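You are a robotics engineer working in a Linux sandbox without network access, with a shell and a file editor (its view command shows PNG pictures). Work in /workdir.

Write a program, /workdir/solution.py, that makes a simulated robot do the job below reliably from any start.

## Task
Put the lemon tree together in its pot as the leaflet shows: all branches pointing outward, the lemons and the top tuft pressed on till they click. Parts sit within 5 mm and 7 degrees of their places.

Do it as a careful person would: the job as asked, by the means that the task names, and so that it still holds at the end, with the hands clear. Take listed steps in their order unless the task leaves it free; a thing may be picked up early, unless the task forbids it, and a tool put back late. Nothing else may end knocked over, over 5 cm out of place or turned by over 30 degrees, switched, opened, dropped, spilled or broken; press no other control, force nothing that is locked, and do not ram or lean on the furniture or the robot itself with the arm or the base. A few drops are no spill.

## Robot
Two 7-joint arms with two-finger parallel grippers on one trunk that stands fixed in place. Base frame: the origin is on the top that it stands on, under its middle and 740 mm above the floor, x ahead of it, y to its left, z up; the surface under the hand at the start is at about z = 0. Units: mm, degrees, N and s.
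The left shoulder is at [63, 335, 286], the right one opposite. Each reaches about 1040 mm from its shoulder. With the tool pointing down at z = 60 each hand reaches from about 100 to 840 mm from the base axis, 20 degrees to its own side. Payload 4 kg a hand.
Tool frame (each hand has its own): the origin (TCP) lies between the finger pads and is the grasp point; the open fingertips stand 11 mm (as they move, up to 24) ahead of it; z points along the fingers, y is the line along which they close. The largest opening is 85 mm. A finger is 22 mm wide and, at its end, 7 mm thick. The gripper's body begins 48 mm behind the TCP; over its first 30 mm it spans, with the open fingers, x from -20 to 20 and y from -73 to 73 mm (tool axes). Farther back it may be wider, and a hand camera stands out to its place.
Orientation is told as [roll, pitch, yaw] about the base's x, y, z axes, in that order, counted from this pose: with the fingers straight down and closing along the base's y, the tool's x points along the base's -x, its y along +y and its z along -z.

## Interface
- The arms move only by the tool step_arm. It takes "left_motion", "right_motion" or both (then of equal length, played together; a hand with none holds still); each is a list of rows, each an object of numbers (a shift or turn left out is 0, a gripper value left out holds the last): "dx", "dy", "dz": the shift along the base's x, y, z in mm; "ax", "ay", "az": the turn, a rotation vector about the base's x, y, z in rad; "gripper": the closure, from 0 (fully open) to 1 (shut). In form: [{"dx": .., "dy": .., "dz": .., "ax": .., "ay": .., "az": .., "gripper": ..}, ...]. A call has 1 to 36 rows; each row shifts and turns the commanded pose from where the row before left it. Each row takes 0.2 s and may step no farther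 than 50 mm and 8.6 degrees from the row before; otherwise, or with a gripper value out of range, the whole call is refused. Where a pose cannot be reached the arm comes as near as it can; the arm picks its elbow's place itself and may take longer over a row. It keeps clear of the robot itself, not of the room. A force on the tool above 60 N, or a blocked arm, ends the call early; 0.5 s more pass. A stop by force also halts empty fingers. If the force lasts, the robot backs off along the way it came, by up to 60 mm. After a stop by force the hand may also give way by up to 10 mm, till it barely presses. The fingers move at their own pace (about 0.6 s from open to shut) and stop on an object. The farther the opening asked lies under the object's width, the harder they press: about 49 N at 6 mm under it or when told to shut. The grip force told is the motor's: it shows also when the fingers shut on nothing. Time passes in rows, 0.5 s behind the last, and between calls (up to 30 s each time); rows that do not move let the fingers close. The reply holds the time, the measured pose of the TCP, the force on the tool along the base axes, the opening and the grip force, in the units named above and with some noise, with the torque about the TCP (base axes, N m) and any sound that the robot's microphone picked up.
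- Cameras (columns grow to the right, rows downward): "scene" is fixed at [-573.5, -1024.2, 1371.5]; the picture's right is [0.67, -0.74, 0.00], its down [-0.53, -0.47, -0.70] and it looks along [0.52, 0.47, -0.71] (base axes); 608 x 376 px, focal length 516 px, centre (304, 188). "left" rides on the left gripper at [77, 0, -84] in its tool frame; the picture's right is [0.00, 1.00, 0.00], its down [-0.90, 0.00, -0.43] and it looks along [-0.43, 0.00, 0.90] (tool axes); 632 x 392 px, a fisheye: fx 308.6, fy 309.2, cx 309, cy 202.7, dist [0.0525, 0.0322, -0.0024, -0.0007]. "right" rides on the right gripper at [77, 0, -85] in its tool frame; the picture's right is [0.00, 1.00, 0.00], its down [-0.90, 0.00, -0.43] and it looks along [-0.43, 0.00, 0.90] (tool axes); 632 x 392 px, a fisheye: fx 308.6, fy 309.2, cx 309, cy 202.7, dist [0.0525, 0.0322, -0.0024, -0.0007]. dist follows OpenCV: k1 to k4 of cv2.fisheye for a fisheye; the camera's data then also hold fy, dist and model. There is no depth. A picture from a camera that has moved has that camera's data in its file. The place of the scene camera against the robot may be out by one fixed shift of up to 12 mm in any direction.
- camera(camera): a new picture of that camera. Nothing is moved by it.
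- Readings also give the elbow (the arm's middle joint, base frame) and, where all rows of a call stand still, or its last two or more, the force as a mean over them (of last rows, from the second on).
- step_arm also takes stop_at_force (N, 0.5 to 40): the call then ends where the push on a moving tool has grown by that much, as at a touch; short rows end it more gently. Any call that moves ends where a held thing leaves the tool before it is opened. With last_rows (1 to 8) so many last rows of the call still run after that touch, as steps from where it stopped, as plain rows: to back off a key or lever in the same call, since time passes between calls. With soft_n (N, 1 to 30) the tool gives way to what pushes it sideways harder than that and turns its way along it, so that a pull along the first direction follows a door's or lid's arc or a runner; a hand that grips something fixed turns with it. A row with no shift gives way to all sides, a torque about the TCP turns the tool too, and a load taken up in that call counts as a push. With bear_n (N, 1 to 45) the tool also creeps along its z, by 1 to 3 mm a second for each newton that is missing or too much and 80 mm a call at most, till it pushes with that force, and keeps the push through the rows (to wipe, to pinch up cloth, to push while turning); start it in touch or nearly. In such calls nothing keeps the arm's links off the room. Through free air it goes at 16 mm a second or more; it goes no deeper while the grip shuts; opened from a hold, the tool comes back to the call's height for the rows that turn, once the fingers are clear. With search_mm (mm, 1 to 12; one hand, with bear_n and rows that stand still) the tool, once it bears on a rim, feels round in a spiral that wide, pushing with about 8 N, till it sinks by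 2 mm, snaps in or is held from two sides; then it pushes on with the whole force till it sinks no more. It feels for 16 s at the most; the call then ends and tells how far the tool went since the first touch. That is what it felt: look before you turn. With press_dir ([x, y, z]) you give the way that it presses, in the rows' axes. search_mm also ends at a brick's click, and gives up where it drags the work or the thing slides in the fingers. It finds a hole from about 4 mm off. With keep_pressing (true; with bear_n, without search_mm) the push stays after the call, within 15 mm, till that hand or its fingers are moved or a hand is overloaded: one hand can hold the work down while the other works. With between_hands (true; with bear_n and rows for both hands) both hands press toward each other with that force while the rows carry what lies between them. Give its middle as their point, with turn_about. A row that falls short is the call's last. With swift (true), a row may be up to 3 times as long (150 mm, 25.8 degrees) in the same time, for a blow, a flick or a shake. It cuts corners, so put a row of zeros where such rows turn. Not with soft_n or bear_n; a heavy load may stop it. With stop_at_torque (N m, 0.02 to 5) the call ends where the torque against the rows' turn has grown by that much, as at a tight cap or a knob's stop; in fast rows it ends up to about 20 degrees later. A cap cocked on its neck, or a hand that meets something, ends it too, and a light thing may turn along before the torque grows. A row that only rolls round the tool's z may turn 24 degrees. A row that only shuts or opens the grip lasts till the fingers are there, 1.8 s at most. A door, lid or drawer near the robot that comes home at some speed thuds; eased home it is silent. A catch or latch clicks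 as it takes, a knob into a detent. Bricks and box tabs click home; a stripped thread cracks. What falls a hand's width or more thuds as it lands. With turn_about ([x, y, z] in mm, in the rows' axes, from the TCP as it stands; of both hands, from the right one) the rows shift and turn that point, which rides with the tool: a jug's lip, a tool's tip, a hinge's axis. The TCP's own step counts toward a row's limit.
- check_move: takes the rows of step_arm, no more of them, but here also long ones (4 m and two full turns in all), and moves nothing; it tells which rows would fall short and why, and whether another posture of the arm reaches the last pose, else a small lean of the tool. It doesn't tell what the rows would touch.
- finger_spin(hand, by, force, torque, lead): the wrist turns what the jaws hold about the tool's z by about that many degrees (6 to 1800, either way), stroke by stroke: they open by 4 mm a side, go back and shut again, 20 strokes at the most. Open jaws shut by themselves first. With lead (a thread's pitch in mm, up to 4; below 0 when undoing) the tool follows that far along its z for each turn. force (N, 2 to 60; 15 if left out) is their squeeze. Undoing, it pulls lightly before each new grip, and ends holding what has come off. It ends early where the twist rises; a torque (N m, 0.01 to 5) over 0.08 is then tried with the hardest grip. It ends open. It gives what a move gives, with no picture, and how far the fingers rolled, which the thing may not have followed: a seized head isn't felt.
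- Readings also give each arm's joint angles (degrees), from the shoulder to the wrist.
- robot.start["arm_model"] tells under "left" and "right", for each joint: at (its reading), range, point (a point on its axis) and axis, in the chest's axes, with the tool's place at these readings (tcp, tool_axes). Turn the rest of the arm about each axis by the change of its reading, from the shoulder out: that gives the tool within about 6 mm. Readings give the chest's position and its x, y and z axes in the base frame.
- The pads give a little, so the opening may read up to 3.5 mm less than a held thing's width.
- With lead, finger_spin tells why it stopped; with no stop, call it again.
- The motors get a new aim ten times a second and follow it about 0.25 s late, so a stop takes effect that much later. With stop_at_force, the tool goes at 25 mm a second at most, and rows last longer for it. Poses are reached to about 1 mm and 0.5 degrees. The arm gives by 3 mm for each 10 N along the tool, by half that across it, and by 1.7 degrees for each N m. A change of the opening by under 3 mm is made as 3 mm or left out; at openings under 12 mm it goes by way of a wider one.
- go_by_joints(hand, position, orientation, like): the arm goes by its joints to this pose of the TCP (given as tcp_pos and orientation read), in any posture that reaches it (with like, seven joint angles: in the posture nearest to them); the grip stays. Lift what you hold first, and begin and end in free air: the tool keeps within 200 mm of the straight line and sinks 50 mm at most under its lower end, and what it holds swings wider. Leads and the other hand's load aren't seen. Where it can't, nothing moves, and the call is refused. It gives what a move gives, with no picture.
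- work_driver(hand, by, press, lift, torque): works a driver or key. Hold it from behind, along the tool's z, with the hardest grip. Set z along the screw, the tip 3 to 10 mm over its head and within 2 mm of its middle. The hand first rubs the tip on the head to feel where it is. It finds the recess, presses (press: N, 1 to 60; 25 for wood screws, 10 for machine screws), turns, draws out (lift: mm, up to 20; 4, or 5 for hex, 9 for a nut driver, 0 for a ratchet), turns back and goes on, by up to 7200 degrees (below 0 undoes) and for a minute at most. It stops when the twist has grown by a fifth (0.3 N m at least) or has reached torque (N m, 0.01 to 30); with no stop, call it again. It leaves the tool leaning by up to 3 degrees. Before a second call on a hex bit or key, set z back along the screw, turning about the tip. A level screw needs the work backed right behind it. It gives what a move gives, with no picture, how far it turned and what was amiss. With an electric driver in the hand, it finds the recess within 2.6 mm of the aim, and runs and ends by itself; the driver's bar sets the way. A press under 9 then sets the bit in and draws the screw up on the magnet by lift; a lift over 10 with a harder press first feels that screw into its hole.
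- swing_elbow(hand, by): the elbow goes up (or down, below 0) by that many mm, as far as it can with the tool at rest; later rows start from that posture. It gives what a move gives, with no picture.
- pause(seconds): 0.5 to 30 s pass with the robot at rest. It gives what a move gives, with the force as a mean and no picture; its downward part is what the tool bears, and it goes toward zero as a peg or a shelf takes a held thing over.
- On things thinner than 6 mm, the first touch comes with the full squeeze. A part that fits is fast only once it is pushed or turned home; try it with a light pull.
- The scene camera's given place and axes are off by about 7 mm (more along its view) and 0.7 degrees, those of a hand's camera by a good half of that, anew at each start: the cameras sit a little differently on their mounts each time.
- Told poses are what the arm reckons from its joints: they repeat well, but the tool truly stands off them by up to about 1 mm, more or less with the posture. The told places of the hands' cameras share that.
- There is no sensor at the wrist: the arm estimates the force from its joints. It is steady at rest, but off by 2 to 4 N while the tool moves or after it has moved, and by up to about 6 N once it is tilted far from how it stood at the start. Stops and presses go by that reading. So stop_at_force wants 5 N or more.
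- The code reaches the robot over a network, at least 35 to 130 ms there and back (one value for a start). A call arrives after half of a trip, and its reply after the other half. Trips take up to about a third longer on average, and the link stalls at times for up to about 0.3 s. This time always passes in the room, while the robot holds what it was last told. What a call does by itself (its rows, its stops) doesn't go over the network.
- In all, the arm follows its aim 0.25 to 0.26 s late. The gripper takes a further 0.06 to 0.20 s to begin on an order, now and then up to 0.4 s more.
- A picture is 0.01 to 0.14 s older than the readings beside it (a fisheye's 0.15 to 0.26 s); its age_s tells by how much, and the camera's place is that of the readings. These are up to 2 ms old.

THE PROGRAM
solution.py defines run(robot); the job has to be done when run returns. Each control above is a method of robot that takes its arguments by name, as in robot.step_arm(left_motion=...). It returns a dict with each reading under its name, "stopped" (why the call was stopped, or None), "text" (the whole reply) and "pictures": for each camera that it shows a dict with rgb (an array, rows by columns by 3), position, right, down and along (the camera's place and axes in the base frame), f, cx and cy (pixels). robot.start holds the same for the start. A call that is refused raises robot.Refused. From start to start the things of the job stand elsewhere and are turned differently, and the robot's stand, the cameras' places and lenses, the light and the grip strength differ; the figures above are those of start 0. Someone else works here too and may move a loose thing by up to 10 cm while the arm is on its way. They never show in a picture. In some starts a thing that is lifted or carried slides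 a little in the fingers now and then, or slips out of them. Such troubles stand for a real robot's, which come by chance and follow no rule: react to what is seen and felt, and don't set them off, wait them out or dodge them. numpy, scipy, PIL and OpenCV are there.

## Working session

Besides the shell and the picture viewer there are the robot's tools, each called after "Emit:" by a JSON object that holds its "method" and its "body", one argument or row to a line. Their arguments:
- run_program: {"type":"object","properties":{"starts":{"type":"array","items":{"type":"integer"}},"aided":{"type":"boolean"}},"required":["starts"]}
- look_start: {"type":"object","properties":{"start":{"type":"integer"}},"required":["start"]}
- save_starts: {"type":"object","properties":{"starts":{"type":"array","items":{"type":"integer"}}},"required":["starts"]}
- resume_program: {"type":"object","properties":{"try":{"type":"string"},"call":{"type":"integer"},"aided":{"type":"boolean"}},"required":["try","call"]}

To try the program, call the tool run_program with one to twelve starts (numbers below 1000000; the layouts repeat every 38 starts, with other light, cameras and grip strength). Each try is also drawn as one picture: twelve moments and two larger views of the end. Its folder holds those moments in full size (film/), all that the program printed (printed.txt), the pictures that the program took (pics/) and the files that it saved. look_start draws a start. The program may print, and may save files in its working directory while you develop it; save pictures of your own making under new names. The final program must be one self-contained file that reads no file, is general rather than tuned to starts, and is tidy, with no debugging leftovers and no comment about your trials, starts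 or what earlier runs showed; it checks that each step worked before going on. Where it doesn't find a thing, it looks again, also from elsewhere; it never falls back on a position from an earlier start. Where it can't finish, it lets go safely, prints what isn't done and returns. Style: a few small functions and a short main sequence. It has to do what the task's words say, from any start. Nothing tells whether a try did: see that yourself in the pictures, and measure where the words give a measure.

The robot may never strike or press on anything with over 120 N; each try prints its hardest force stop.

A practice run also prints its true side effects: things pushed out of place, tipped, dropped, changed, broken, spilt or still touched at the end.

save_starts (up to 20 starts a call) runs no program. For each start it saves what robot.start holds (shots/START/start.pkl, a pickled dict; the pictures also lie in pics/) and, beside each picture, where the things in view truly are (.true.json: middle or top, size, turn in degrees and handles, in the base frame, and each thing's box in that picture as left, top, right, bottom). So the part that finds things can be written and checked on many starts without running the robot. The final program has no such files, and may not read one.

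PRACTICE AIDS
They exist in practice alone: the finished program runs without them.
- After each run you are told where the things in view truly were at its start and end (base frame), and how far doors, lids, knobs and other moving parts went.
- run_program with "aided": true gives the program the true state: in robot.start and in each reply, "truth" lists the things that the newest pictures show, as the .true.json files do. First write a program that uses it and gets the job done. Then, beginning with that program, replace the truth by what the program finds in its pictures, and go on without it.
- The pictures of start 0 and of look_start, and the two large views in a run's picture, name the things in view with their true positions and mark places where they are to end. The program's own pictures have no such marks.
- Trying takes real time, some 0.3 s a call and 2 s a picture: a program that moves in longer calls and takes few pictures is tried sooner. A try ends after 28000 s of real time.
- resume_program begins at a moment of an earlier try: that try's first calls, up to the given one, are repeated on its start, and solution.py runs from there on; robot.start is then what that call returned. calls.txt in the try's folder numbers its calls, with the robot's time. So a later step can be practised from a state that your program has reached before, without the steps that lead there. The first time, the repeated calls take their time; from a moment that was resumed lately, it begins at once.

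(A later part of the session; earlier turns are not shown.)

```bash
cd /workdir && cat src/s90_main.py src/s80_search.py src/s75_mount.py
```

```text
from s80_search import *


# ---------------------------------------------------------------- the job

PATIENCE = 16


def shut_in(cell):
    """The loose parts that the hands could no longer get at once the branches and the lemons are on."""
    known, pot = cell.things, cell.all("pot")[0]
    near = [part for part in cell.loose(*KIT) if not part.pinned and np.linalg.norm(part.middle() - pot.middle()) < 270]
    cell.things = list(known)
    for kind in ["branch"] * 4 + ["lemon"] * 4:
        part = Thing(kind, None)
        part.seat = seats(cell, part)[0]
        part.frame = goal_pose(part.seat)
        cell.things.append(part)
    stuck = [part for part in near if not pick_for_spot(cell, [part], 2.5)]
    cell.things = known
    return stuck


def fetch(cell, kind):
    """Picks up a part of this kind or, where that has to come first, one that is to be moved aside."""
    parts = cell.loose(kind)
    neighbours = [thing for thing in cell.loose(*KIT) if thing.kind != kind and not thing.pinned
                  and any(np.linalg.norm(thing.middle() - part.middle()) < 130 for part in parts)]
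    stuck = shut_in(cell) if kind == "branch" and not cell.seated(kind) else []
    for planner, candidates in ((pick_for_spot, stuck), (pick_for_seat, parts), (pick_for_spot, parts), (pick_for_spot, neighbours)):
        for need in (2.5, 0.3) if candidates else ():
            pick = planner(cell, candidates, need)
            if pick:
                shots = inspect(cell, pick.part)
                pick = planner(cell, [pick.part], need) or planner(cell, [pick.part], 0.3)
            if pick:
                return pick_up(cell, pick, shots)
    raise Setback(f"no way to pick up a {kind}")


def carry_on(cell, hand, kind):
    """Takes the held part a step further: into its seat, into the other hand or, failing that, back on the table."""
    part = cell.held(hand)
    grasp, width = inv(part.frame), cell.width(hand)
    part.tries += 1
    if part.kind == kind and part.tries <= 6:
        placing = Placing(cell, part, seats(cell, part), 0.3)
        place = placing.plan(hand, grasp, width)
        direct = place and place.cost < PASS_COST + 3
        takes = [] if direct else list(itertools.islice(Passing(placing).options(hand, grasp, width, part.takes), 6))
        if takes and not (place and place.cost < takes[0].cost):
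            return pass_on(cell, hand, takes)
        if place:
            return mount(cell, hand, place)
    put_down(cell, hand)


def add_part(cell, kind):
    """Works, through any setbacks, till one more part of this kind is on the tree."""
    before, setbacks = len(cell.seated(kind)), 0
    for _ in range(PATIENCE):
        lost, holding = [thing for thing in cell.things if thing.lost], list(filter(cell.held, HANDS))
        try:
            if lost:
                search_near(cell, lost[0])
            elif holding:
                carry_on(cell, holding[0], kind)
            elif setbacks >= 3 or not cell.loose(kind):
                setbacks = 0
                search_table(cell)
            else:
                fetch(cell, kind)
        except Setback as setback:
            print(f"Trying again, as {setback}.")
            setbacks += 1
        if len(cell.seated(kind)) > before:
            return
    raise Setback(f"a {kind} could not be put on")


def check_tree(cell):
    """Looks at the finished tree from three sides, and puts back a sprig that has come out."""
    points = np.array([part.middle() for part in cell.seated(*KIT)])
    shots = look_around(cell, points, 300, 3)
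    follow_tree(cell, shots)
    for part in cell.seated(*KIT):
        fit(shots, {part: play(2, 2)}, cell.things, 4)
        if gone(cell, shots, part):
            part.seat, part.lost = None, True
    if all(part.kind == "sprig" for part in cell.things if part.lost):
        for _ in range(KIT["sprig"] - len(cell.seated("sprig"))):
            add_part(cell, "sprig")


def begin(cell):
    for _ in range(3):
        try:
            return get_to_know(cell)
        except Setback as setback:
            print(f"Looking again, as {setback}.")
    raise Setback("the pot and the racks were not found")


def finish(cell):
    """Lays down what a hand still holds, takes both hands clear and tells what is not done."""
    for hand in 3 * list(HANDS):
        with contextlib.suppress(Setback):
            if cell.held(hand):
                put_down(cell, hand)
    for hand in HANDS:
        with contextlib.suppress(Setback):
            cell.park(hand)
    undone = [f"{count - len(cell.seated(kind))} {kind} not on" for kind, count in KIT.items() if len(cell.seated(kind)) < count]
    undone += [f"a {part.kind} did not click" for part in cell.seated(*PRESS_STEPS) if not part.clicked]
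    print("Not done: " + ", ".join(undone) + "." if undone else "The tree is put together.")


def run(robot):
    cell = Cell(robot)
    try:
        begin(cell)
        if unseen_kinds(cell):
            search_table(cell)
        for kind, count in KIT.items():
            for _ in range(count):
                add_part(cell, kind)
        check_tree(cell)
    except Setback as setback:
        print(f"Stopping, as {setback}.")
    finish(cell)
from s75_mount import *


# ---------------------------------------------------------------- finding what is lost

def gone(cell, shots, thing):
    """Whether a thing is lost, or these pictures should show it and do not."""
    share, length = agreement(shots, thing, cell.things)
    return thing.lost or (share < 0.35 and length > 200)


def find_tree(cell, shots):
    """Finds the pot anew and moves the tree along with it."""
    pot = cell.all("pot")[0]
    tree = [pot, *cell.seated(*KIT)]
    others = [thing for thing in cell.things if thing not in tree]
    found = find_pot(shots, others)
    if agreement(shots, found, others)[0] > 0.4:
        turns = quarter_turns(np.eye(4))
        move = min(found.frame @ turns, key=lambda frame: apart(frame, pot.frame)[1]) @ inv(pot.frame)
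        for thing in tree:
            thing.frame = move @ thing.frame
    pot.lost = False
    follow_tree(cell, shots)


def take_stock(cell, shots, box=None):
    """Brings what is known of the pot and the loose parts in line with these pictures."""
    if gone(cell, shots, cell.all("pot")[0]):
        find_tree(cell, shots)
    for part in [part for part in cell.loose(*KIT) if gone(cell, shots, part)]:
        cell.things.remove(part)
    if unseen_kinds(cell):
        cell.things += find_parts(shots, cell.things, unseen_kinds(cell), cell.rng, box)


def search_near(cell, thing):
    """Looks all round the place where a thing was lost."""
    low, high = table_of(cell.things)
    middle = np.clip(thing.middle(), low + 80, high - 80) * (1, 1, 0)
    if thing.kind in KIT:
        cell.things.remove(thing)
    shots = look_around(cell, middle + ring(100, 6) + 30 * Z, 290, 4, hands=cell.free_hands())
    by_tree = np.linalg.norm(middle - cell.all("pot")[0].frame[:3, 3]) < 200
    take_stock(cell, shots, (middle - (170, 170, 0), middle + (170, 170, 300 if by_tree else 135)))
    if unseen_kinds(cell):
        search_table(cell)


def search_table(cell):
    """Looks all over the table again, from other sides than before."""
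    shots = overview(cell, cell.all("leaflet")[0], 0.35)
    if any(gone(cell, shots, rack) for rack in cell.all("rack")):
        cell.things = [thing for thing in cell.things if thing.kind != "rack"]
        cell.things += find_racks(shots, cell.things)
    take_stock(cell, shots)
from s70_act import *


# ---------------------------------------------------------------- putting a part in its seat

# One step of a press, in the owner's frame; a branch gives way outward and down as it is pressed.
PRESS_STEPS = {"lemon": LEMON_SEAT @ shift((0.7, 0, -3)) @ turn(Y, 0.7) @ inv(LEMON_SEAT), "tuft": shift(-2.5 * Z)}


def off_seat(cell, part, goal):
    """Where the part's foot is, seen from its seat."""
    return inv(goal_pose(goal)) @ (cell.tool(part.hand) if part.hand else np.eye(4)) @ part.foot()


def relate(cell, shots, part, owner, reach=4):
    """Fits a part and its owner to the same pictures; tells how well the part agrees with them."""
    shake = [play(0.1, 0.03) if shot.hand == part.hand else play(1, 0.15) for shot in shots]
    fit(shots, {part: held_play(part), owner: play(1.5, (0.3, 0.3, 2) if owner.kind == "pot" else 2)}, cell.things, reach, shake)
    return agreement(shots, part, cell.things)[0]


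def follow_tree(cell, shots):
    """Fits the tree as a whole, for it leans a little this way or that as it grows."""
    if cell.seated(*KIT):
        fit(shots, {tuple(cell.seated(*KIT)): play(2, 1.5)}, cell.things, 8)


def aim(cell, hand, goal):
    """Brings the held part from where it waits to right over its seat, by what both hands see."""
    part = cell.held(hand)
    rim = goal_pose(goal) @ shift((SEATS[part.kind][2] if part.kind in UPRIGHT else 0) * Z)
    points = apply(rim, np.r_[ring(9, 3) + 4 * Z, ring(9, 3) + 16 * Z])
    shots = watch(cell, hand, np.r_[points, part.placed(cell.tools())[None, :3, 3]], [take(cell, hand)])
    follow_tree(cell, shots)
    shots = see_held(cell, part, shots)
    relate(cell, shots, part, goal.owner, 6)
    share, length = agreement(shots, goal.owner, cell.things)
    if share < 0.4 and length > 60:
        cell.all("pot")[0].lost = True
        raise Setback("the pot is not where it was")
    if cell.glide(hand, place_path(part.kind, goal, inv(part.foot()))[1], 5, stop_at_force=8):
        raise Setback(f"the {part.kind} met something on its way")
    shots = watch(cell, hand, points, both_views(cell))
    for _ in range(3):
        if relate(cell, shots, part, goal.owner) < 0.5:
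            shots = see_held(cell, part, shots)
        hover = place_path(part.kind, goal, inv(part.foot()))[1]
        if sum(apart(hover @ part.foot(), cell.tool(hand) @ part.foot())) < 2.5:
            break
        cell.glide(hand, hover, 4)
        shots += both_views(cell)


def lower(cell, hand, goal):
    """Lowers the held part till it bears, feeling for the way in if it stays short, and sees that it is in."""
    part, seat = cell.held(hand), goal_pose(goal)
    depth = SEATS[part.kind][2]
    for height, pace in ((depth + 3, 4), (depth + 3, 4), (-3, 3)):
        cell.glide(hand, seat @ shift(height * Z) @ inv(part.foot()), pace, stop_at_force=8)
    if off_seat(cell, part, goal)[2, 3] > 2.5:
        cell.rows(hand, [{}] * 3, bear_n=14, search_mm=3, press_dir=(-seat[:3, 2]).tolist())
    shots = both_views(cell)
    sure = relate(cell, shots, part, goal.owner, 6)
    if sure < 0.5 and not part.clicked:
        sure = relate(cell, watch(cell, hand, marks(cell, part), shots), part, goal.owner, 6)
    *aside, short = off_seat(cell, part, goal)[:3, 3]
    if not part.clicked and (sure < 0.35 or np.hypot(*aside) > 3.5 or short > depth / 2):
        raise Setback(f"the {part.kind} did not go in")


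def press(cell, hand, goal, rest):
    """Pushes the held part on step by step till it clicks, and goes back by the same steps."""
    part, count = cell.held(hand), 0
    step = goal.owner.frame @ PRESS_STEPS[part.kind] @ inv(goal.owner.frame)
    while not part.clicked and (cell.force(hand) - rest)[2] < 46 and off_seat(cell, part, goal)[2, 3] > -20 and count < 20:
        cell.glide(hand, step @ cell.tool(hand), 2)
        count += 1
    cell.glide(hand, np.linalg.matrix_power(inv(step), count) @ cell.tool(hand), 5)


def press_home(cell, hand, goal, rest):
    """Presses a lemon or the tuft on; if it does not click, it is let settle and gripped anew."""
    part, width = cell.held(hand), cell.width(hand)
    for _ in range(3):
        press(cell, hand, goal, rest)
        if part.clicked:
            break
        cell.grip(hand, width + 8)
        cell.grip(hand, 0)


def sits(cell, part, shots):
    """Whether these pictures show a part in its seat."""
    follow_tree(cell, shots)
    sure = relate(cell, shots, part, part.seat.owner, 6)
    off = off_seat(cell, part, part.seat)
    return sure > 0.5 and np.linalg.norm(off[:3, 3]) < 4 and off[2, 2] > np.cos(np.radians(7))


def confirm(cell, part, shots):
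    """Sees that a part sits in its seat, with more pictures if these leave a doubt; if not, it is lost."""
    if sits(cell, part, shots):
        return
    part.frame = goal_pose(part.seat)
    if not (part.clicked or sits(cell, part, look_around(cell, marks(cell, part), 190, 2))):
        part.seat, part.lost = None, True
        raise Setback(f"the {part.kind} is not in its seat")


def mount(cell, hand, place):
    """Carries the held part to its seat, puts it in and lets go."""
    part, width, goal = cell.held(hand), cell.width(hand), place.goal
    cell.tried.append((hand, goal_pose(goal) @ inv(part.frame)))
    cell.travel(hand, place.postures)
    waiting, cell.ahead[hand] = cell.tool(hand), list(place.postures[1:])
    try:
        aim(cell, hand, goal)
        rest = cell.force(hand)
        lower(cell, hand, goal)
        if part.kind in PRESS_STEPS:
            press_home(cell, hand, goal, rest)
        ease_off(cell, hand, rest)
    except Setback:
        rise = np.clip(waiting[2, 3] - 12 - cell.tool(hand)[2, 3], 0, 45)
        cell.glide(hand, shift(rise * goal_pose(goal)[:3, 2]) @ cell.tool(hand), 4)
        cell.glide(hand, waiting, 8)
        raise
    finally:
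        cell.ahead[hand] = []
    cell.let_go(hand)
    part.frame, part.seat = goal_pose(goal), goal
    withdraw(cell, hand, width)
    confirm(cell, part, both_views(cell))
```

```bash
cd /workdir && cat src/s70_act.py src/s65_plan.py
```

```text
from s65_plan import *


# ---------------------------------------------------------------- picking up, passing on, putting down

SURE = 0.66


def marks(cell, thing):
    return apply(thing.placed(cell.tools()), scattered(thing.shape.points, 8))


def both_views(cell):
    return [take(cell, hand) for hand in HANDS]


def watch(cell, hand, points, shots):
    """These pictures and, if the other hand can get there, one of the points from a new side."""
    with contextlib.suppress(NoWay):
        return shots + [look(cell, [other(hand)], points, 165, across_from(shots, points.mean(0), 30))]
    return shots


def measure(cell, part, shots):
    """Fits a loose part to these pictures, of which the last has to show it there."""
    fit(shots, {part: loose_play(part)}, cell.things)
    if agreement(shots[-1:], part, cell.things)[0] < SURE:
        part.lost = True
        raise Setback(f"the {part.kind} is not where it was")


def inspect(cell, part):
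    """Measures a loose part from two sides; a trunk's turn shows only at its sockets."""
    trunk = "trunk" in part.kind
    shots = [look(cell, HANDS, marks(cell, part), 175, near_to(part.frame[:3, 2] + Z, 20))] if trunk else []
    shots = look_around(cell, marks(cell, part), 175, 2 - len(shots), shots)
    measure(cell, part, shots)
    if trunk:
        best_fit(shots, part, cell.things, part.frame @ turn(Z, np.arange(-45, 45, 15)), play(1, 6), 3)
    return shots


def held_play(part):
    """How far a held part may be off; a lemon's outline tells little of its tilt, so that is hardly changed."""
    return play(1.5, 0.25 if part.kind == "lemon" else 4)


def slides(cell, part, shots):
    """Of all the poses to which a held part may have swung or slid between the pads, the few that best have its colours."""
    angles, x, z = (v.ravel() for v in np.meshgrid(np.arange(-100, 101, 5), np.arange(-12, 13, 4), np.arange(-12, 17, 4)))
    frames = shift(np.c_[x, 0 * x, z + 14]) @ turn(Y, angles) @ shift(-14 * Z) @ part.frame
    rows, scores = thin_out(part.shape.points, 5), 0
    rows = rows[part.shape.colours[rows] < DARK]
    for shot in shots[-3:]:
        pixels, dist = shot.project(apply(shot.tools[part.hand] @ squeeze(part.kind) @ frames, part.shape.points[rows]))
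        seen = visible(shot, pixels, dist, depth_map(shot, set(cell.things) - {part}), 3)
        scores += ((shot.cell_maps[(part.shape.colours[rows], *cells_of(shot, pixels))] - 0.5) * seen).sum(1)
    best = np.r_[np.argmax(np.where(angles, -np.inf, scores)), np.argsort(-scores)[:300]]
    return distinct(part.kind, frames[best], part.shape.points.mean(0), 6, 0.2)[:9]


def find_in_hand(cell, part, shots, slid=True):
    """Fits a held part, which may have rolled flat between the pads or slid along them; tells how well it agrees."""
    frames = [part.frame]
    if part.kind in UPRIGHT:
        axes = np.r_[part.frame[:3, :3].T, -part.frame[:3, :3].T]
        frames.append(nudged(part.frame, np.r_[0, 0, 0, np.cross(axes[np.argmax(axes[:, 1])], Y)], 10 * Z))
    if slid:
        frames += list(slides(cell, part, shots))
    best_fit(shots, part, cell.things, frames, held_play(part), 6, 0.12 if part.kind == "lemon" else 0.04)
    return agreement(shots, part, cell.things)[0]


def check_hold(cell, hand, shots):
    """Finds how a part lies in the hand that has just taken it; in doubt, the other hand looks at it from the side."""
    part = cell.held(hand)
    expected = part.frame
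    if find_in_hand(cell, part, shots, slid=False) < 0.72 or apart(expected, part.frame)[1] > 5:
        find_in_hand(cell, part, watch(cell, hand, marks(cell, part), shots))


def see_held(cell, part, shots):
    """Finds the held part in these pictures, or one more; it has to be about where the next move was planned for."""
    planned = part.frame
    if find_in_hand(cell, part, shots) < 0.55:
        shots = watch(cell, part.hand, marks(cell, part), shots)
        if find_in_hand(cell, part, shots) < 0.5:
            raise Setback(f"the {part.kind} does not show between the fingers")
    if sum(apart(planned, part.frame)) > 20:
        raise Setback(f"the {part.kind} has slid in the fingers")
    return shots


def withdraw(cell, hand, width, rise=15):
    """Opens the hand a little and draws it back from what it had between its fingers."""
    cell.grip(hand, width + OPENING)
    tool = cell.tool(hand)
    cell.glide(hand, tool @ shift(-30 * Z), 5, stop_at_force=10)
    cell.glide(hand, shift(rise * Z) @ tool @ shift(-55 * Z), 10)


def close_on(cell, pick):
    """Brings the open hand from where it waits on to the part and shuts it."""
    part, hand = pick.part, pick.hand
    gripping = part.placed(cell.tools()) @ pick.grasp
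    cell.settle(hand, gripping @ shift(-30 * Z), 15)
    cell.settle(hand, gripping, 5, stop_at_force=10)
    there = apart(cell.tool(hand), gripping)[0] < 3
    if there:
        cell.grip(hand, 0)
    if not (there and -4.5 < cell.width(hand) - pick.width < 2.5):
        withdraw(cell, hand, pick.width, 0 if part.hand else 15)
        raise Setback(f"the fingers did not get round the {part.kind}")
    part.frame, part.hand = inv(cell.tool(hand)) @ part.placed(cell.tools()), hand


def pick_up(cell, pick, shots):
    part, hand = pick.part, pick.hand
    planned = part.frame @ pick.grasp
    cell.tried.append((hand, planned))
    cell.grip(hand, pick.width + OPENING)
    cell.travel(hand, pick.postures)
    measure(cell, part, shots + [take(cell, hand)])
    if sum(apart(planned, part.frame @ pick.grasp)) > 8:
        raise Setback(f"the {part.kind} has shifted")
    part.lay, part.tries = part.frame, 0
    close_on(cell, pick)
    gripping = cell.tool(hand)
    if cell.glide(hand, shift(55 * Z) @ gripping, 5, stop_at_force=25):
        cell.glide(hand, gripping, 5, stop_at_force=8)
        cell.let_go(hand)
        withdraw(cell, hand, pick.width)
        raise Setback(f"the {part.kind} did not come up")
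    part.pinned = False
    check_hold(cell, hand, [take(cell, hand)])


def pass_on(cell, hand, takes):
    """Gives the held part to the other hand."""
    postures, pick = meeting(cell, hand, takes)
    part, width = pick.part, cell.width(hand)
    cell.travel(hand, postures)
    cell.grip(pick.hand, pick.width + OPENING)
    cell.follow(pick.hand, pick.postures[0])
    if len(see_held(cell, part, both_views(cell))) > 2:
        cell.follow(pick.hand, pick.postures[0])
    part.takes.append(pick.grasp)
    if ball_gap(carry(part.frame @ pick.grasp, hand_balls(pick.width + OPENING)), hand_balls(width)) < 1.5:
        raise Setback(f"the hands have no room on the {part.kind}")
    close_on(cell, pick)
    withdraw(cell, hand, width, 0)
    check_hold(cell, pick.hand, both_views(cell))


def ease_off(cell, hand, rest):
    """Takes off what the hand still pushes down with."""
    cell.glide(hand, shift(np.clip((cell.force(hand) - rest)[2] / 2.2, 0, 6) * Z) @ cell.tool(hand))


def put_down(cell, hand):
    """Lays the held part on a free spot of the table."""
    part, width = cell.held(hand), cell.width(hand)
    place = Placing(cell, part, spots(cell, part), 0.3).plan(hand, inv(part.frame), width)
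    if not place:
        raise Setback(f"no place to put the {part.kind} down")
    lying = goal_pose(place.goal) @ inv(part.frame)
    cell.tried.append((hand, lying))
    cell.travel(hand, place.postures)
    rest = cell.force(hand)
    cell.glide(hand, shift(-6 * Z) @ lying, 4, stop_at_force=8)
    ease_off(cell, hand, rest)
    cell.let_go(hand)
    withdraw(cell, hand, width)
from s60_look import *


# ---------------------------------------------------------------- grasps and seats

# Where a part may be held: middle, axis, width and cost.
HOLDS = {"thick trunk": [((0, 0, 66.5), Z, 47.5, 0), ((0, 0, 26), Z, 21, 0.5)],
         "thin trunk": [((0, 0, 54.7), Z, 41.6, 0), ((0, 0, 80), Z, 12.2, 1), ((0, 0, 14), Z, 15.3, 1)],
         "branch": [((x, 0, 34), X, 11.2, abs(x - 24) / 20) for x in (16, 24, 34, 44)],
         "sprig": [((14, 0, 41.1), (0.88, 0, 0.47), 9.5, 0.6), ((21, 0, 44.2), (0.93, 0, 0.37), 9.5, 0),
                   ((29, 0, 47.1), (0.95, 0, 0.32), 9.5, 0.3)],
         "lemon": [((0, 0, 29), Z, 44.6, 0)],
         "tuft": [((0, 0, 16), Z, 15.8, 0)]}
# The square pegs serve as holds while a part passes from hand to hand.
PEGS = {"thick trunk": ((0, 0, -18), Z, 14, 0), "thin trunk": ((0, 0, -9), Z, 10, 0),
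        "branch": ((0, 0, 11), Z, 7.8, 0), "sprig": ((0, 0, 11), Z, 7.8, 0)}
UPRIGHT = {"branch": turn(Y, 8), "sprig": turn(Y, 20)}
OPENING = 16
HOVER = 11
ANY_TURN = turn(Z, np.arange(0, 360, 30))
# What takes a part, the part's frames there, and how deep it goes in.
SEATS = {"thick trunk": ("pot", quarter_turns(POT_SOCKET), 33.5),
         "branch": ("thick trunk", BRANCH_SOCKETS @ shift(-20 * Z), 20),
         "lemon": ("branch", LEMON_SEAT @ ANY_TURN, 12.8),
         "thin trunk": ("thick trunk", quarter_turns(THIN_SOCKET @ shift(2.3 * Z)), 19.7),
         "tuft": ("thin trunk", TUFT_SEAT @ ANY_TURN, 14),
         "sprig": ("thin trunk", SPRIG_SOCKETS @ shift(-20 * Z), 20)}
Goal = collections.namedtuple("Goal", "owner frame cost")
Grasps = collections.namedtuple("Grasps", "frames widths costs by_peg")


def finger_room(surface, tools, width):
    """For each tool pose, the least gap between the hand at this opening and a surface."""
    balls = carry(tools, hand_balls(width))
    return (surface.query(balls[..., :3], distance_upper_bound=25)[0] - balls[..., 3]).min(-1)


@functools.cache
def grasps(kind):
    """Tool poses in a part's frame that hold it and touch it nowhere else."""
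    surface, rows = cKDTree(SHAPES[kind].points), []
    for hold in filter(None, [*HOLDS[kind], PEGS.get(kind)]):
        middle, axis, width, cost = hold
        by_peg = hold is PEGS.get(kind)
        fine = kind == "sprig" and not by_peg
        roll, pitch = (v.ravel() for v in np.meshgrid(np.arange(0, 360, 15), np.arange(0, 360, 7.5 if fine else 15)))
        # A peg or a curved stem that is gripped askew rolls flat between the pads.
        skew = abs(wrap(roll, 90)) / 15 * (by_peg or kind in UPRIGHT)
        edgewise = (abs(wrap(roll, 180)) > 45) * (kind in UPRIGHT and not by_peg)
        for bite, shallow in ((15, 0), (8, 1), (4.5, 3))[:2 + (width < 16)]:
            frames = frame_from(axis, Y, middle) @ turn(Z, roll) @ turn(Y, pitch) @ shift((bite - finger_tip(width)) * Z)
            good = skew < (1.5 if kind in UPRIGHT else 0.5)
            for opening, back, need in ((3, 0, -0.5), (OPENING, 0, 3), (OPENING, 14, 3), (OPENING, 28, 3)):
                good[good] = finger_room(surface, frames[good] @ shift(-back * Z), width + opening) > need
            costs = (cost + shallow + 2 * skew + 1.5 * edgewise)[good]
            rows.append((frames[good], np.full(len(costs), width), costs, np.full(len(costs), by_peg)))
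    return Grasps(*map(np.concatenate, zip(*rows)))


def seats(cell, part):
    """The free places for a part on the tree."""
    host, frames, _ = SEATS[part.kind]
    taken = [thing.frame[:3, 3] for thing in cell.seated(part.kind)]
    return [Goal(owner, frame, 0) for owner in cell.all(host) if owner.seat or host == "pot" for frame in frames
            if all(np.linalg.norm((owner.frame @ frame)[:3, 3] - place) > 12 for place in taken)]


def spots(cell, part):
    """Free places on the table, where a part may be stood upright, laid as it lay before or, at worst, as it is held."""
    low, high = table_of(cell.things)
    places = np.stack(np.meshgrid(np.arange(180, 541, 20), np.arange(-480, 481, 20), 0.0), -1).reshape(-1, 3)
    taken = [apply(thing.frame, thing.shape.points) for thing in cell.things if not thing.hand]
    taken += [apply(cell.all("pot")[0].frame, ring(150)), *(apply(shift(arm.shoulder), ring(80)) for arm in cell.arms.values())]
    room = cKDTree(np.concatenate(taken)[:, :2]).query(places[:, :2])[0]
    room = np.minimum(room, np.minimum(places - low, high - places)[:, 1] - 30)
    order, goals = np.argsort(-room), []
    tilts = [(part.lay if part.hand else part.frame, 3)] + ([(UPRIGHT[part.kind], 0)] if part.kind in UPRIGHT else [])
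    tilts += [(turn(Y, lean) @ pose(DOWN) @ part.frame, 12) for lean in (0, -35, 35) if part.hand]
    for tilt, cost in tilts:
        points, drop = apply(tilt, part.shape.points), 0
        if part.hand:
            fingers = carry(tilt @ inv(part.frame), hand_balls(cell.width(part.hand) + OPENING))
            drop = max(0, points[:, 2].min() - (fingers[:, 2] - fingers[:, 3]).min() + 1)
        grounded = shift(-np.r_[points[:, :2].mean(0), points[:, 2].min() - drop]) @ tilt
        goals += [Goal(None, frame, cost + drop + frame[0, 2] + 200 / max(room[i], 20))
                  for i in order[np.sort(thin_out(places[order], 150))[:3]] for frame in shift(places[i]) @ ANY_TURN @ grounded]
    return goals


def goal_pose(goal):
    return goal.owner.frame @ goal.frame if goal.owner else goal.frame


def pick_path(tool):
    """The tool's poses for a pick: waiting above, backed off, gripping, lifted."""
    backed = tool @ shift(-30 * Z)
    return np.stack([shift(30 * Z) @ backed, backed, tool, shift(55 * Z) @ tool], -3)


def pass_path(tool):
    """The tool's poses as it takes a part from the other hand or leaves it there: waiting, backed off, gripping."""
    return tool @ shift(np.outer([-65, -30, 0], Z))


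def place_path(kind, goal, grasp):
    """The tool's poses for a placing: waiting, hovering, letting go, backed off, away."""
    frame = goal_pose(goal)
    if goal.owner:
        hover = frame @ shift((SEATS[kind][2] + HOVER) * Z)
        waiting = hover @ shift((28, 0, 12) if kind == "sprig" else (0, 0, 30))
    else:
        hover, waiting = shift(20 * Z) @ frame, shift(55 * Z) @ frame
    backed = frame @ grasp @ shift(-30 * Z)
    away = shift(15 * Z) @ backed @ shift(-25 * Z)
    return np.stack([waiting @ grasp, hover @ grasp, frame @ grasp, backed, away], -3)


# ---------------------------------------------------------------- planning a part's way to its seat

PASS_COST = 6
Pick = collections.namedtuple("Pick", "cost part hand grasp width postures")
Place = collections.namedtuple("Place", "cost goal postures")
Take = collections.namedtuple("Take", "cost grasp width")


def cheapest(plans):
    return min(filter(None, plans), key=lambda plan: plan.cost, default=None)


def path_gap(space, path, width):
    """The least gap around the opened hand along a path."""
    halves = pose(path[1:, :3, :3], (path[1:, :3, 3] + path[:-1, :3, 3]) / 2)
    return space.gap(carry(np.r_[path, halves], hand_balls(width + OPENING)), 10).min()


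def crowding(gaps, need):
    return np.where(gaps > need, 12 / np.maximum(gaps, 1) - 1.2, np.inf)


def rough_costs(cell, hand, tools):
    """What the best posture for each tool pose costs, with a dislike of a hand that lies flat and of what was tried."""
    batches = np.array_split(tools, len(tools) // 1000 + 1)
    costs = np.concatenate([posture_costs(cell.arms[hand], batch)[1].min(1) for batch in batches])
    for tool in (tool for by, tool in cell.tried if by == hand):
        costs += 3 * (abs(tools - tool)[:, :3] < (0.4, 0.4, 0.4, 15)).all((1, 2))
    return costs + 4 * (tools[:, 2, 2] + 1) ** 2


class Placing:
    """Ways for a hand that holds a part to put it at one of these goals."""

    def __init__(self, cell, part, goals, need):
        self.cell, self.kind, self.goals, self.need = cell, part.kind, goals, need
        self.space, self.targets = cell.space("left", [part], alone=True), np.array([goal_pose(goal) for goal in goals])

    def costs(self, hand, frames):
        tools = (self.targets @ frames[:, None]).reshape(-1, 4, 4)
        return rough_costs(self.cell, hand, tools).reshape(len(frames), -1) + [goal.cost for goal in self.goals]

    def guess(self, hand, rows):
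        """What the first few of these grasps will cost at least."""
        known, costs = grasps(self.kind), np.full(len(rows), np.inf)
        first = np.flatnonzero(~known.by_peg[rows] | (self.goals[0].owner is None))[:max(60, 6000 // len(self.goals))]
        if len(first):
            costs[first] = self.costs(hand, known.frames[rows[first]]).min(1)
        return costs

    def plan(self, hand, grasp, width):
        # A sprig that is squeezed edgewise has its peg bent askew.
        if self.kind == "sprig" and self.goals[0].owner and abs(grasp[1, 1]) < 0.9:
            return None
        rough, best = self.costs(hand, grasp[None])[0], None
        for i in np.argsort(rough)[:min(12, np.isfinite(rough).sum())]:
            if best and best.cost <= rough[i]:
                break
            path = place_path(self.kind, self.goals[i], grasp)
            cost = rough[i] + crowding(path_gap(self.space, path, width), self.need)
            if cost < (best.cost if best else np.inf):
                found = clear_posture(self.cell.arms[hand], self.space, path, self.cell.joints(hand))
                best = Place(cost, self.goals[i], found[0]) if found else best
        return best


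class Passing:
    """Ways for a hand that holds a part to give it to the other, which then places it or gives it back in a better grasp."""

    def __init__(self, placing):
        self.kind, self.known, self.takes = placing.kind, grasps(placing.kind), {}
        frames, widths, costs, by_peg = self.known
        rows = np.argsort(costs + 4 * (frames[:, 2, 2] + 1) ** 2)
        for hand in HANDS:
            bounds = costs[rows] + placing.guess(hand, rows)
            plans = ((i, placing.plan(hand, frames[i], widths[i])) for i in rows[np.argsort(bounds)[:min(90, np.isfinite(bounds).sum())]])
            self.takes[hand] = sorted((Take(costs[i] + plan.cost, frames[i], widths[i]) for i, plan in plans if plan), key=lambda take: take.cost)[:40]
        spare = np.flatnonzero(by_peg & (costs == 0))[::2]
        onward = {hand: [(i, self.plan(hand, frames[i], widths[i])) for i in spare] for hand in HANDS}
        for hand in HANDS:
            self.takes[hand] += [Take(plan.cost, frames[i], widths[i]) for i, plan in onward[hand] if plan]

    def guess(self, hand, rows):
        return PASS_COST + 1.5 * ~self.known.by_peg[rows]

    def options(self, hand, grasp, width, tried=()):
        """Yields the grasps by which the other hand can take the part from this one, the best first."""
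        giver, options = carry(grasp @ shift(np.outer([0, -20], Z)), bulky_hand(width)).reshape(-1, 4), []
        for take in self.takes[other(hand)]:
            room = ball_gap(carry(take.grasp, bulky_hand(take.width)), giver)
            if room > 3:
                again = 3 * sum(sum(apart(take.grasp, earlier)) < 25 for earlier in tried)
                options.append(take._replace(cost=PASS_COST + take.cost + again + crowding(min(room, 10), 3)))
        surface = cKDTree(apply(grasp @ squeeze(self.kind) @ inv(grasp), SHAPES[self.kind].points), balanced_tree=False)
        for take in sorted(options, key=lambda take: take.cost):
            if finger_room(surface, take.grasp @ shift(np.outer([0, -14, -28], Z)), take.width + OPENING).min() > 2.5:
                yield take

    def plan(self, hand, grasp, width):
        return next(self.options(hand, grasp, width), None)


@functools.cache
def bulky_hand(width):
    """The opened hand, with room to spare around its body."""
    balls = hand_balls(width + OPENING)
    return balls + np.outer(balls[:, 2] < -60, (0, 0, 0, 7))


def best_pick(cell, part, onward, need):
    """The best way for either hand to pick a part up so that it can then go on in this way; or None."""
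    frames, widths, costs, _ = grasps(part.kind)
    space, tools, choices, best = cell.space("left", [part], alone=True), part.frame @ frames, [], None
    costs = np.where(tools[:, 2, 2] < 0.1, costs, np.inf)
    for width in np.unique(widths[np.isfinite(costs)]):
        rows = np.isfinite(costs) & (widths == width)
        costs[rows] += crowding(space.gap(carry(tools[rows], hand_balls(width + OPENING)), 10), need)
    usable = np.flatnonzero(np.isfinite(costs))
    for hand in HANDS if len(usable) else ():
        picking = costs[usable] + rough_costs(cell, hand, tools[usable])
        order = np.argsort(picking)[:np.isfinite(picking).sum()]
        choices += [(a + b, a, i, hand) for a, b, i in zip(picking[order], onward.guess(hand, usable[order]), usable[order])]
    for bound, cost, i, hand in sorted(choices)[:200]:
        if bound + 0.3 >= (best.cost if best else np.inf):
            break
        path = pick_path(tools[i])
        found = path_gap(space, path, widths[i]) > need and clear_posture(cell.arms[hand], space, path, cell.joints(hand))
        plan = found and onward.plan(hand, frames[i], widths[i])
        if plan:
            best = cheapest([best, Pick(cost + plan.cost, part, hand, frames[i], widths[i], found[0])])
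    return best


def pick_for_seat(cell, parts, need):
    """The best pick of one of these parts that leads to a seat, at once or by way of the other hand."""
    goals = seats(cell, parts[0])
    best = cheapest(best_pick(cell, part, Placing(cell, part, goals, need), need) for part in parts)
    if best and best.cost < PASS_COST + 3:
        return best
    passing = Passing(Placing(cell, parts[0], goals, need))
    return cheapest([best, *(best_pick(cell, part, passing, need) for part in parts)])


def pick_for_spot(cell, parts, need):
    """The best pick of one of these parts that leads to a free spot on the table."""
    return cheapest(best_pick(cell, part, Placing(cell, part, spots(cell, part), need), need) for part in parts)


def meeting(cell, hand, takes):
    """Where the hands meet for one of these takes: the giver's postures and the taker's pick."""
    part, taker, count = cell.held(hand), other(hand), 2000
    space = cell.space(hand, alone=True)
    for take in takes:
        frames = pose(Rotation.random(count, cell.rng).as_matrix(), cell.rng.uniform((200, -300, 180), (520, 300, 450), (count, 3)))
        tools = {hand: frames @ inv(part.frame), taker: frames @ take.grasp}
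        costs = frames[:, 2, 3] / 150 + sum(posture_costs(cell.arms[h], tools[h], cell.joints(h))[1].min(1) for h in HANDS)
        for i in np.argsort(costs)[:min(80, np.isfinite(costs).sum())]:
            paths = {hand: pass_path(tools[hand][i])[::-1], taker: pass_path(tools[taker][i])}
            if min(space.gap(carry(paths[h], cell.load(h))).min() for h in HANDS) < 39:
                continue
            found = {h: clear_posture(cell.arms[h], space, paths[h], cell.joints(h)) for h in HANDS}
            if all(found.values()) and all(ball_gap(link_balls(cell.arms[h], found[h][0])[0],
                                                    cell.body(other(h), found[other(h)][0]).reshape(-1, 4)).min() > 30 for h in HANDS):
                return found[hand][0], Pick(take.cost, part, taker, take.grasp, take.width, found[taker][0])
    raise Setback(f"no place to pass the {part.kind} on")
```

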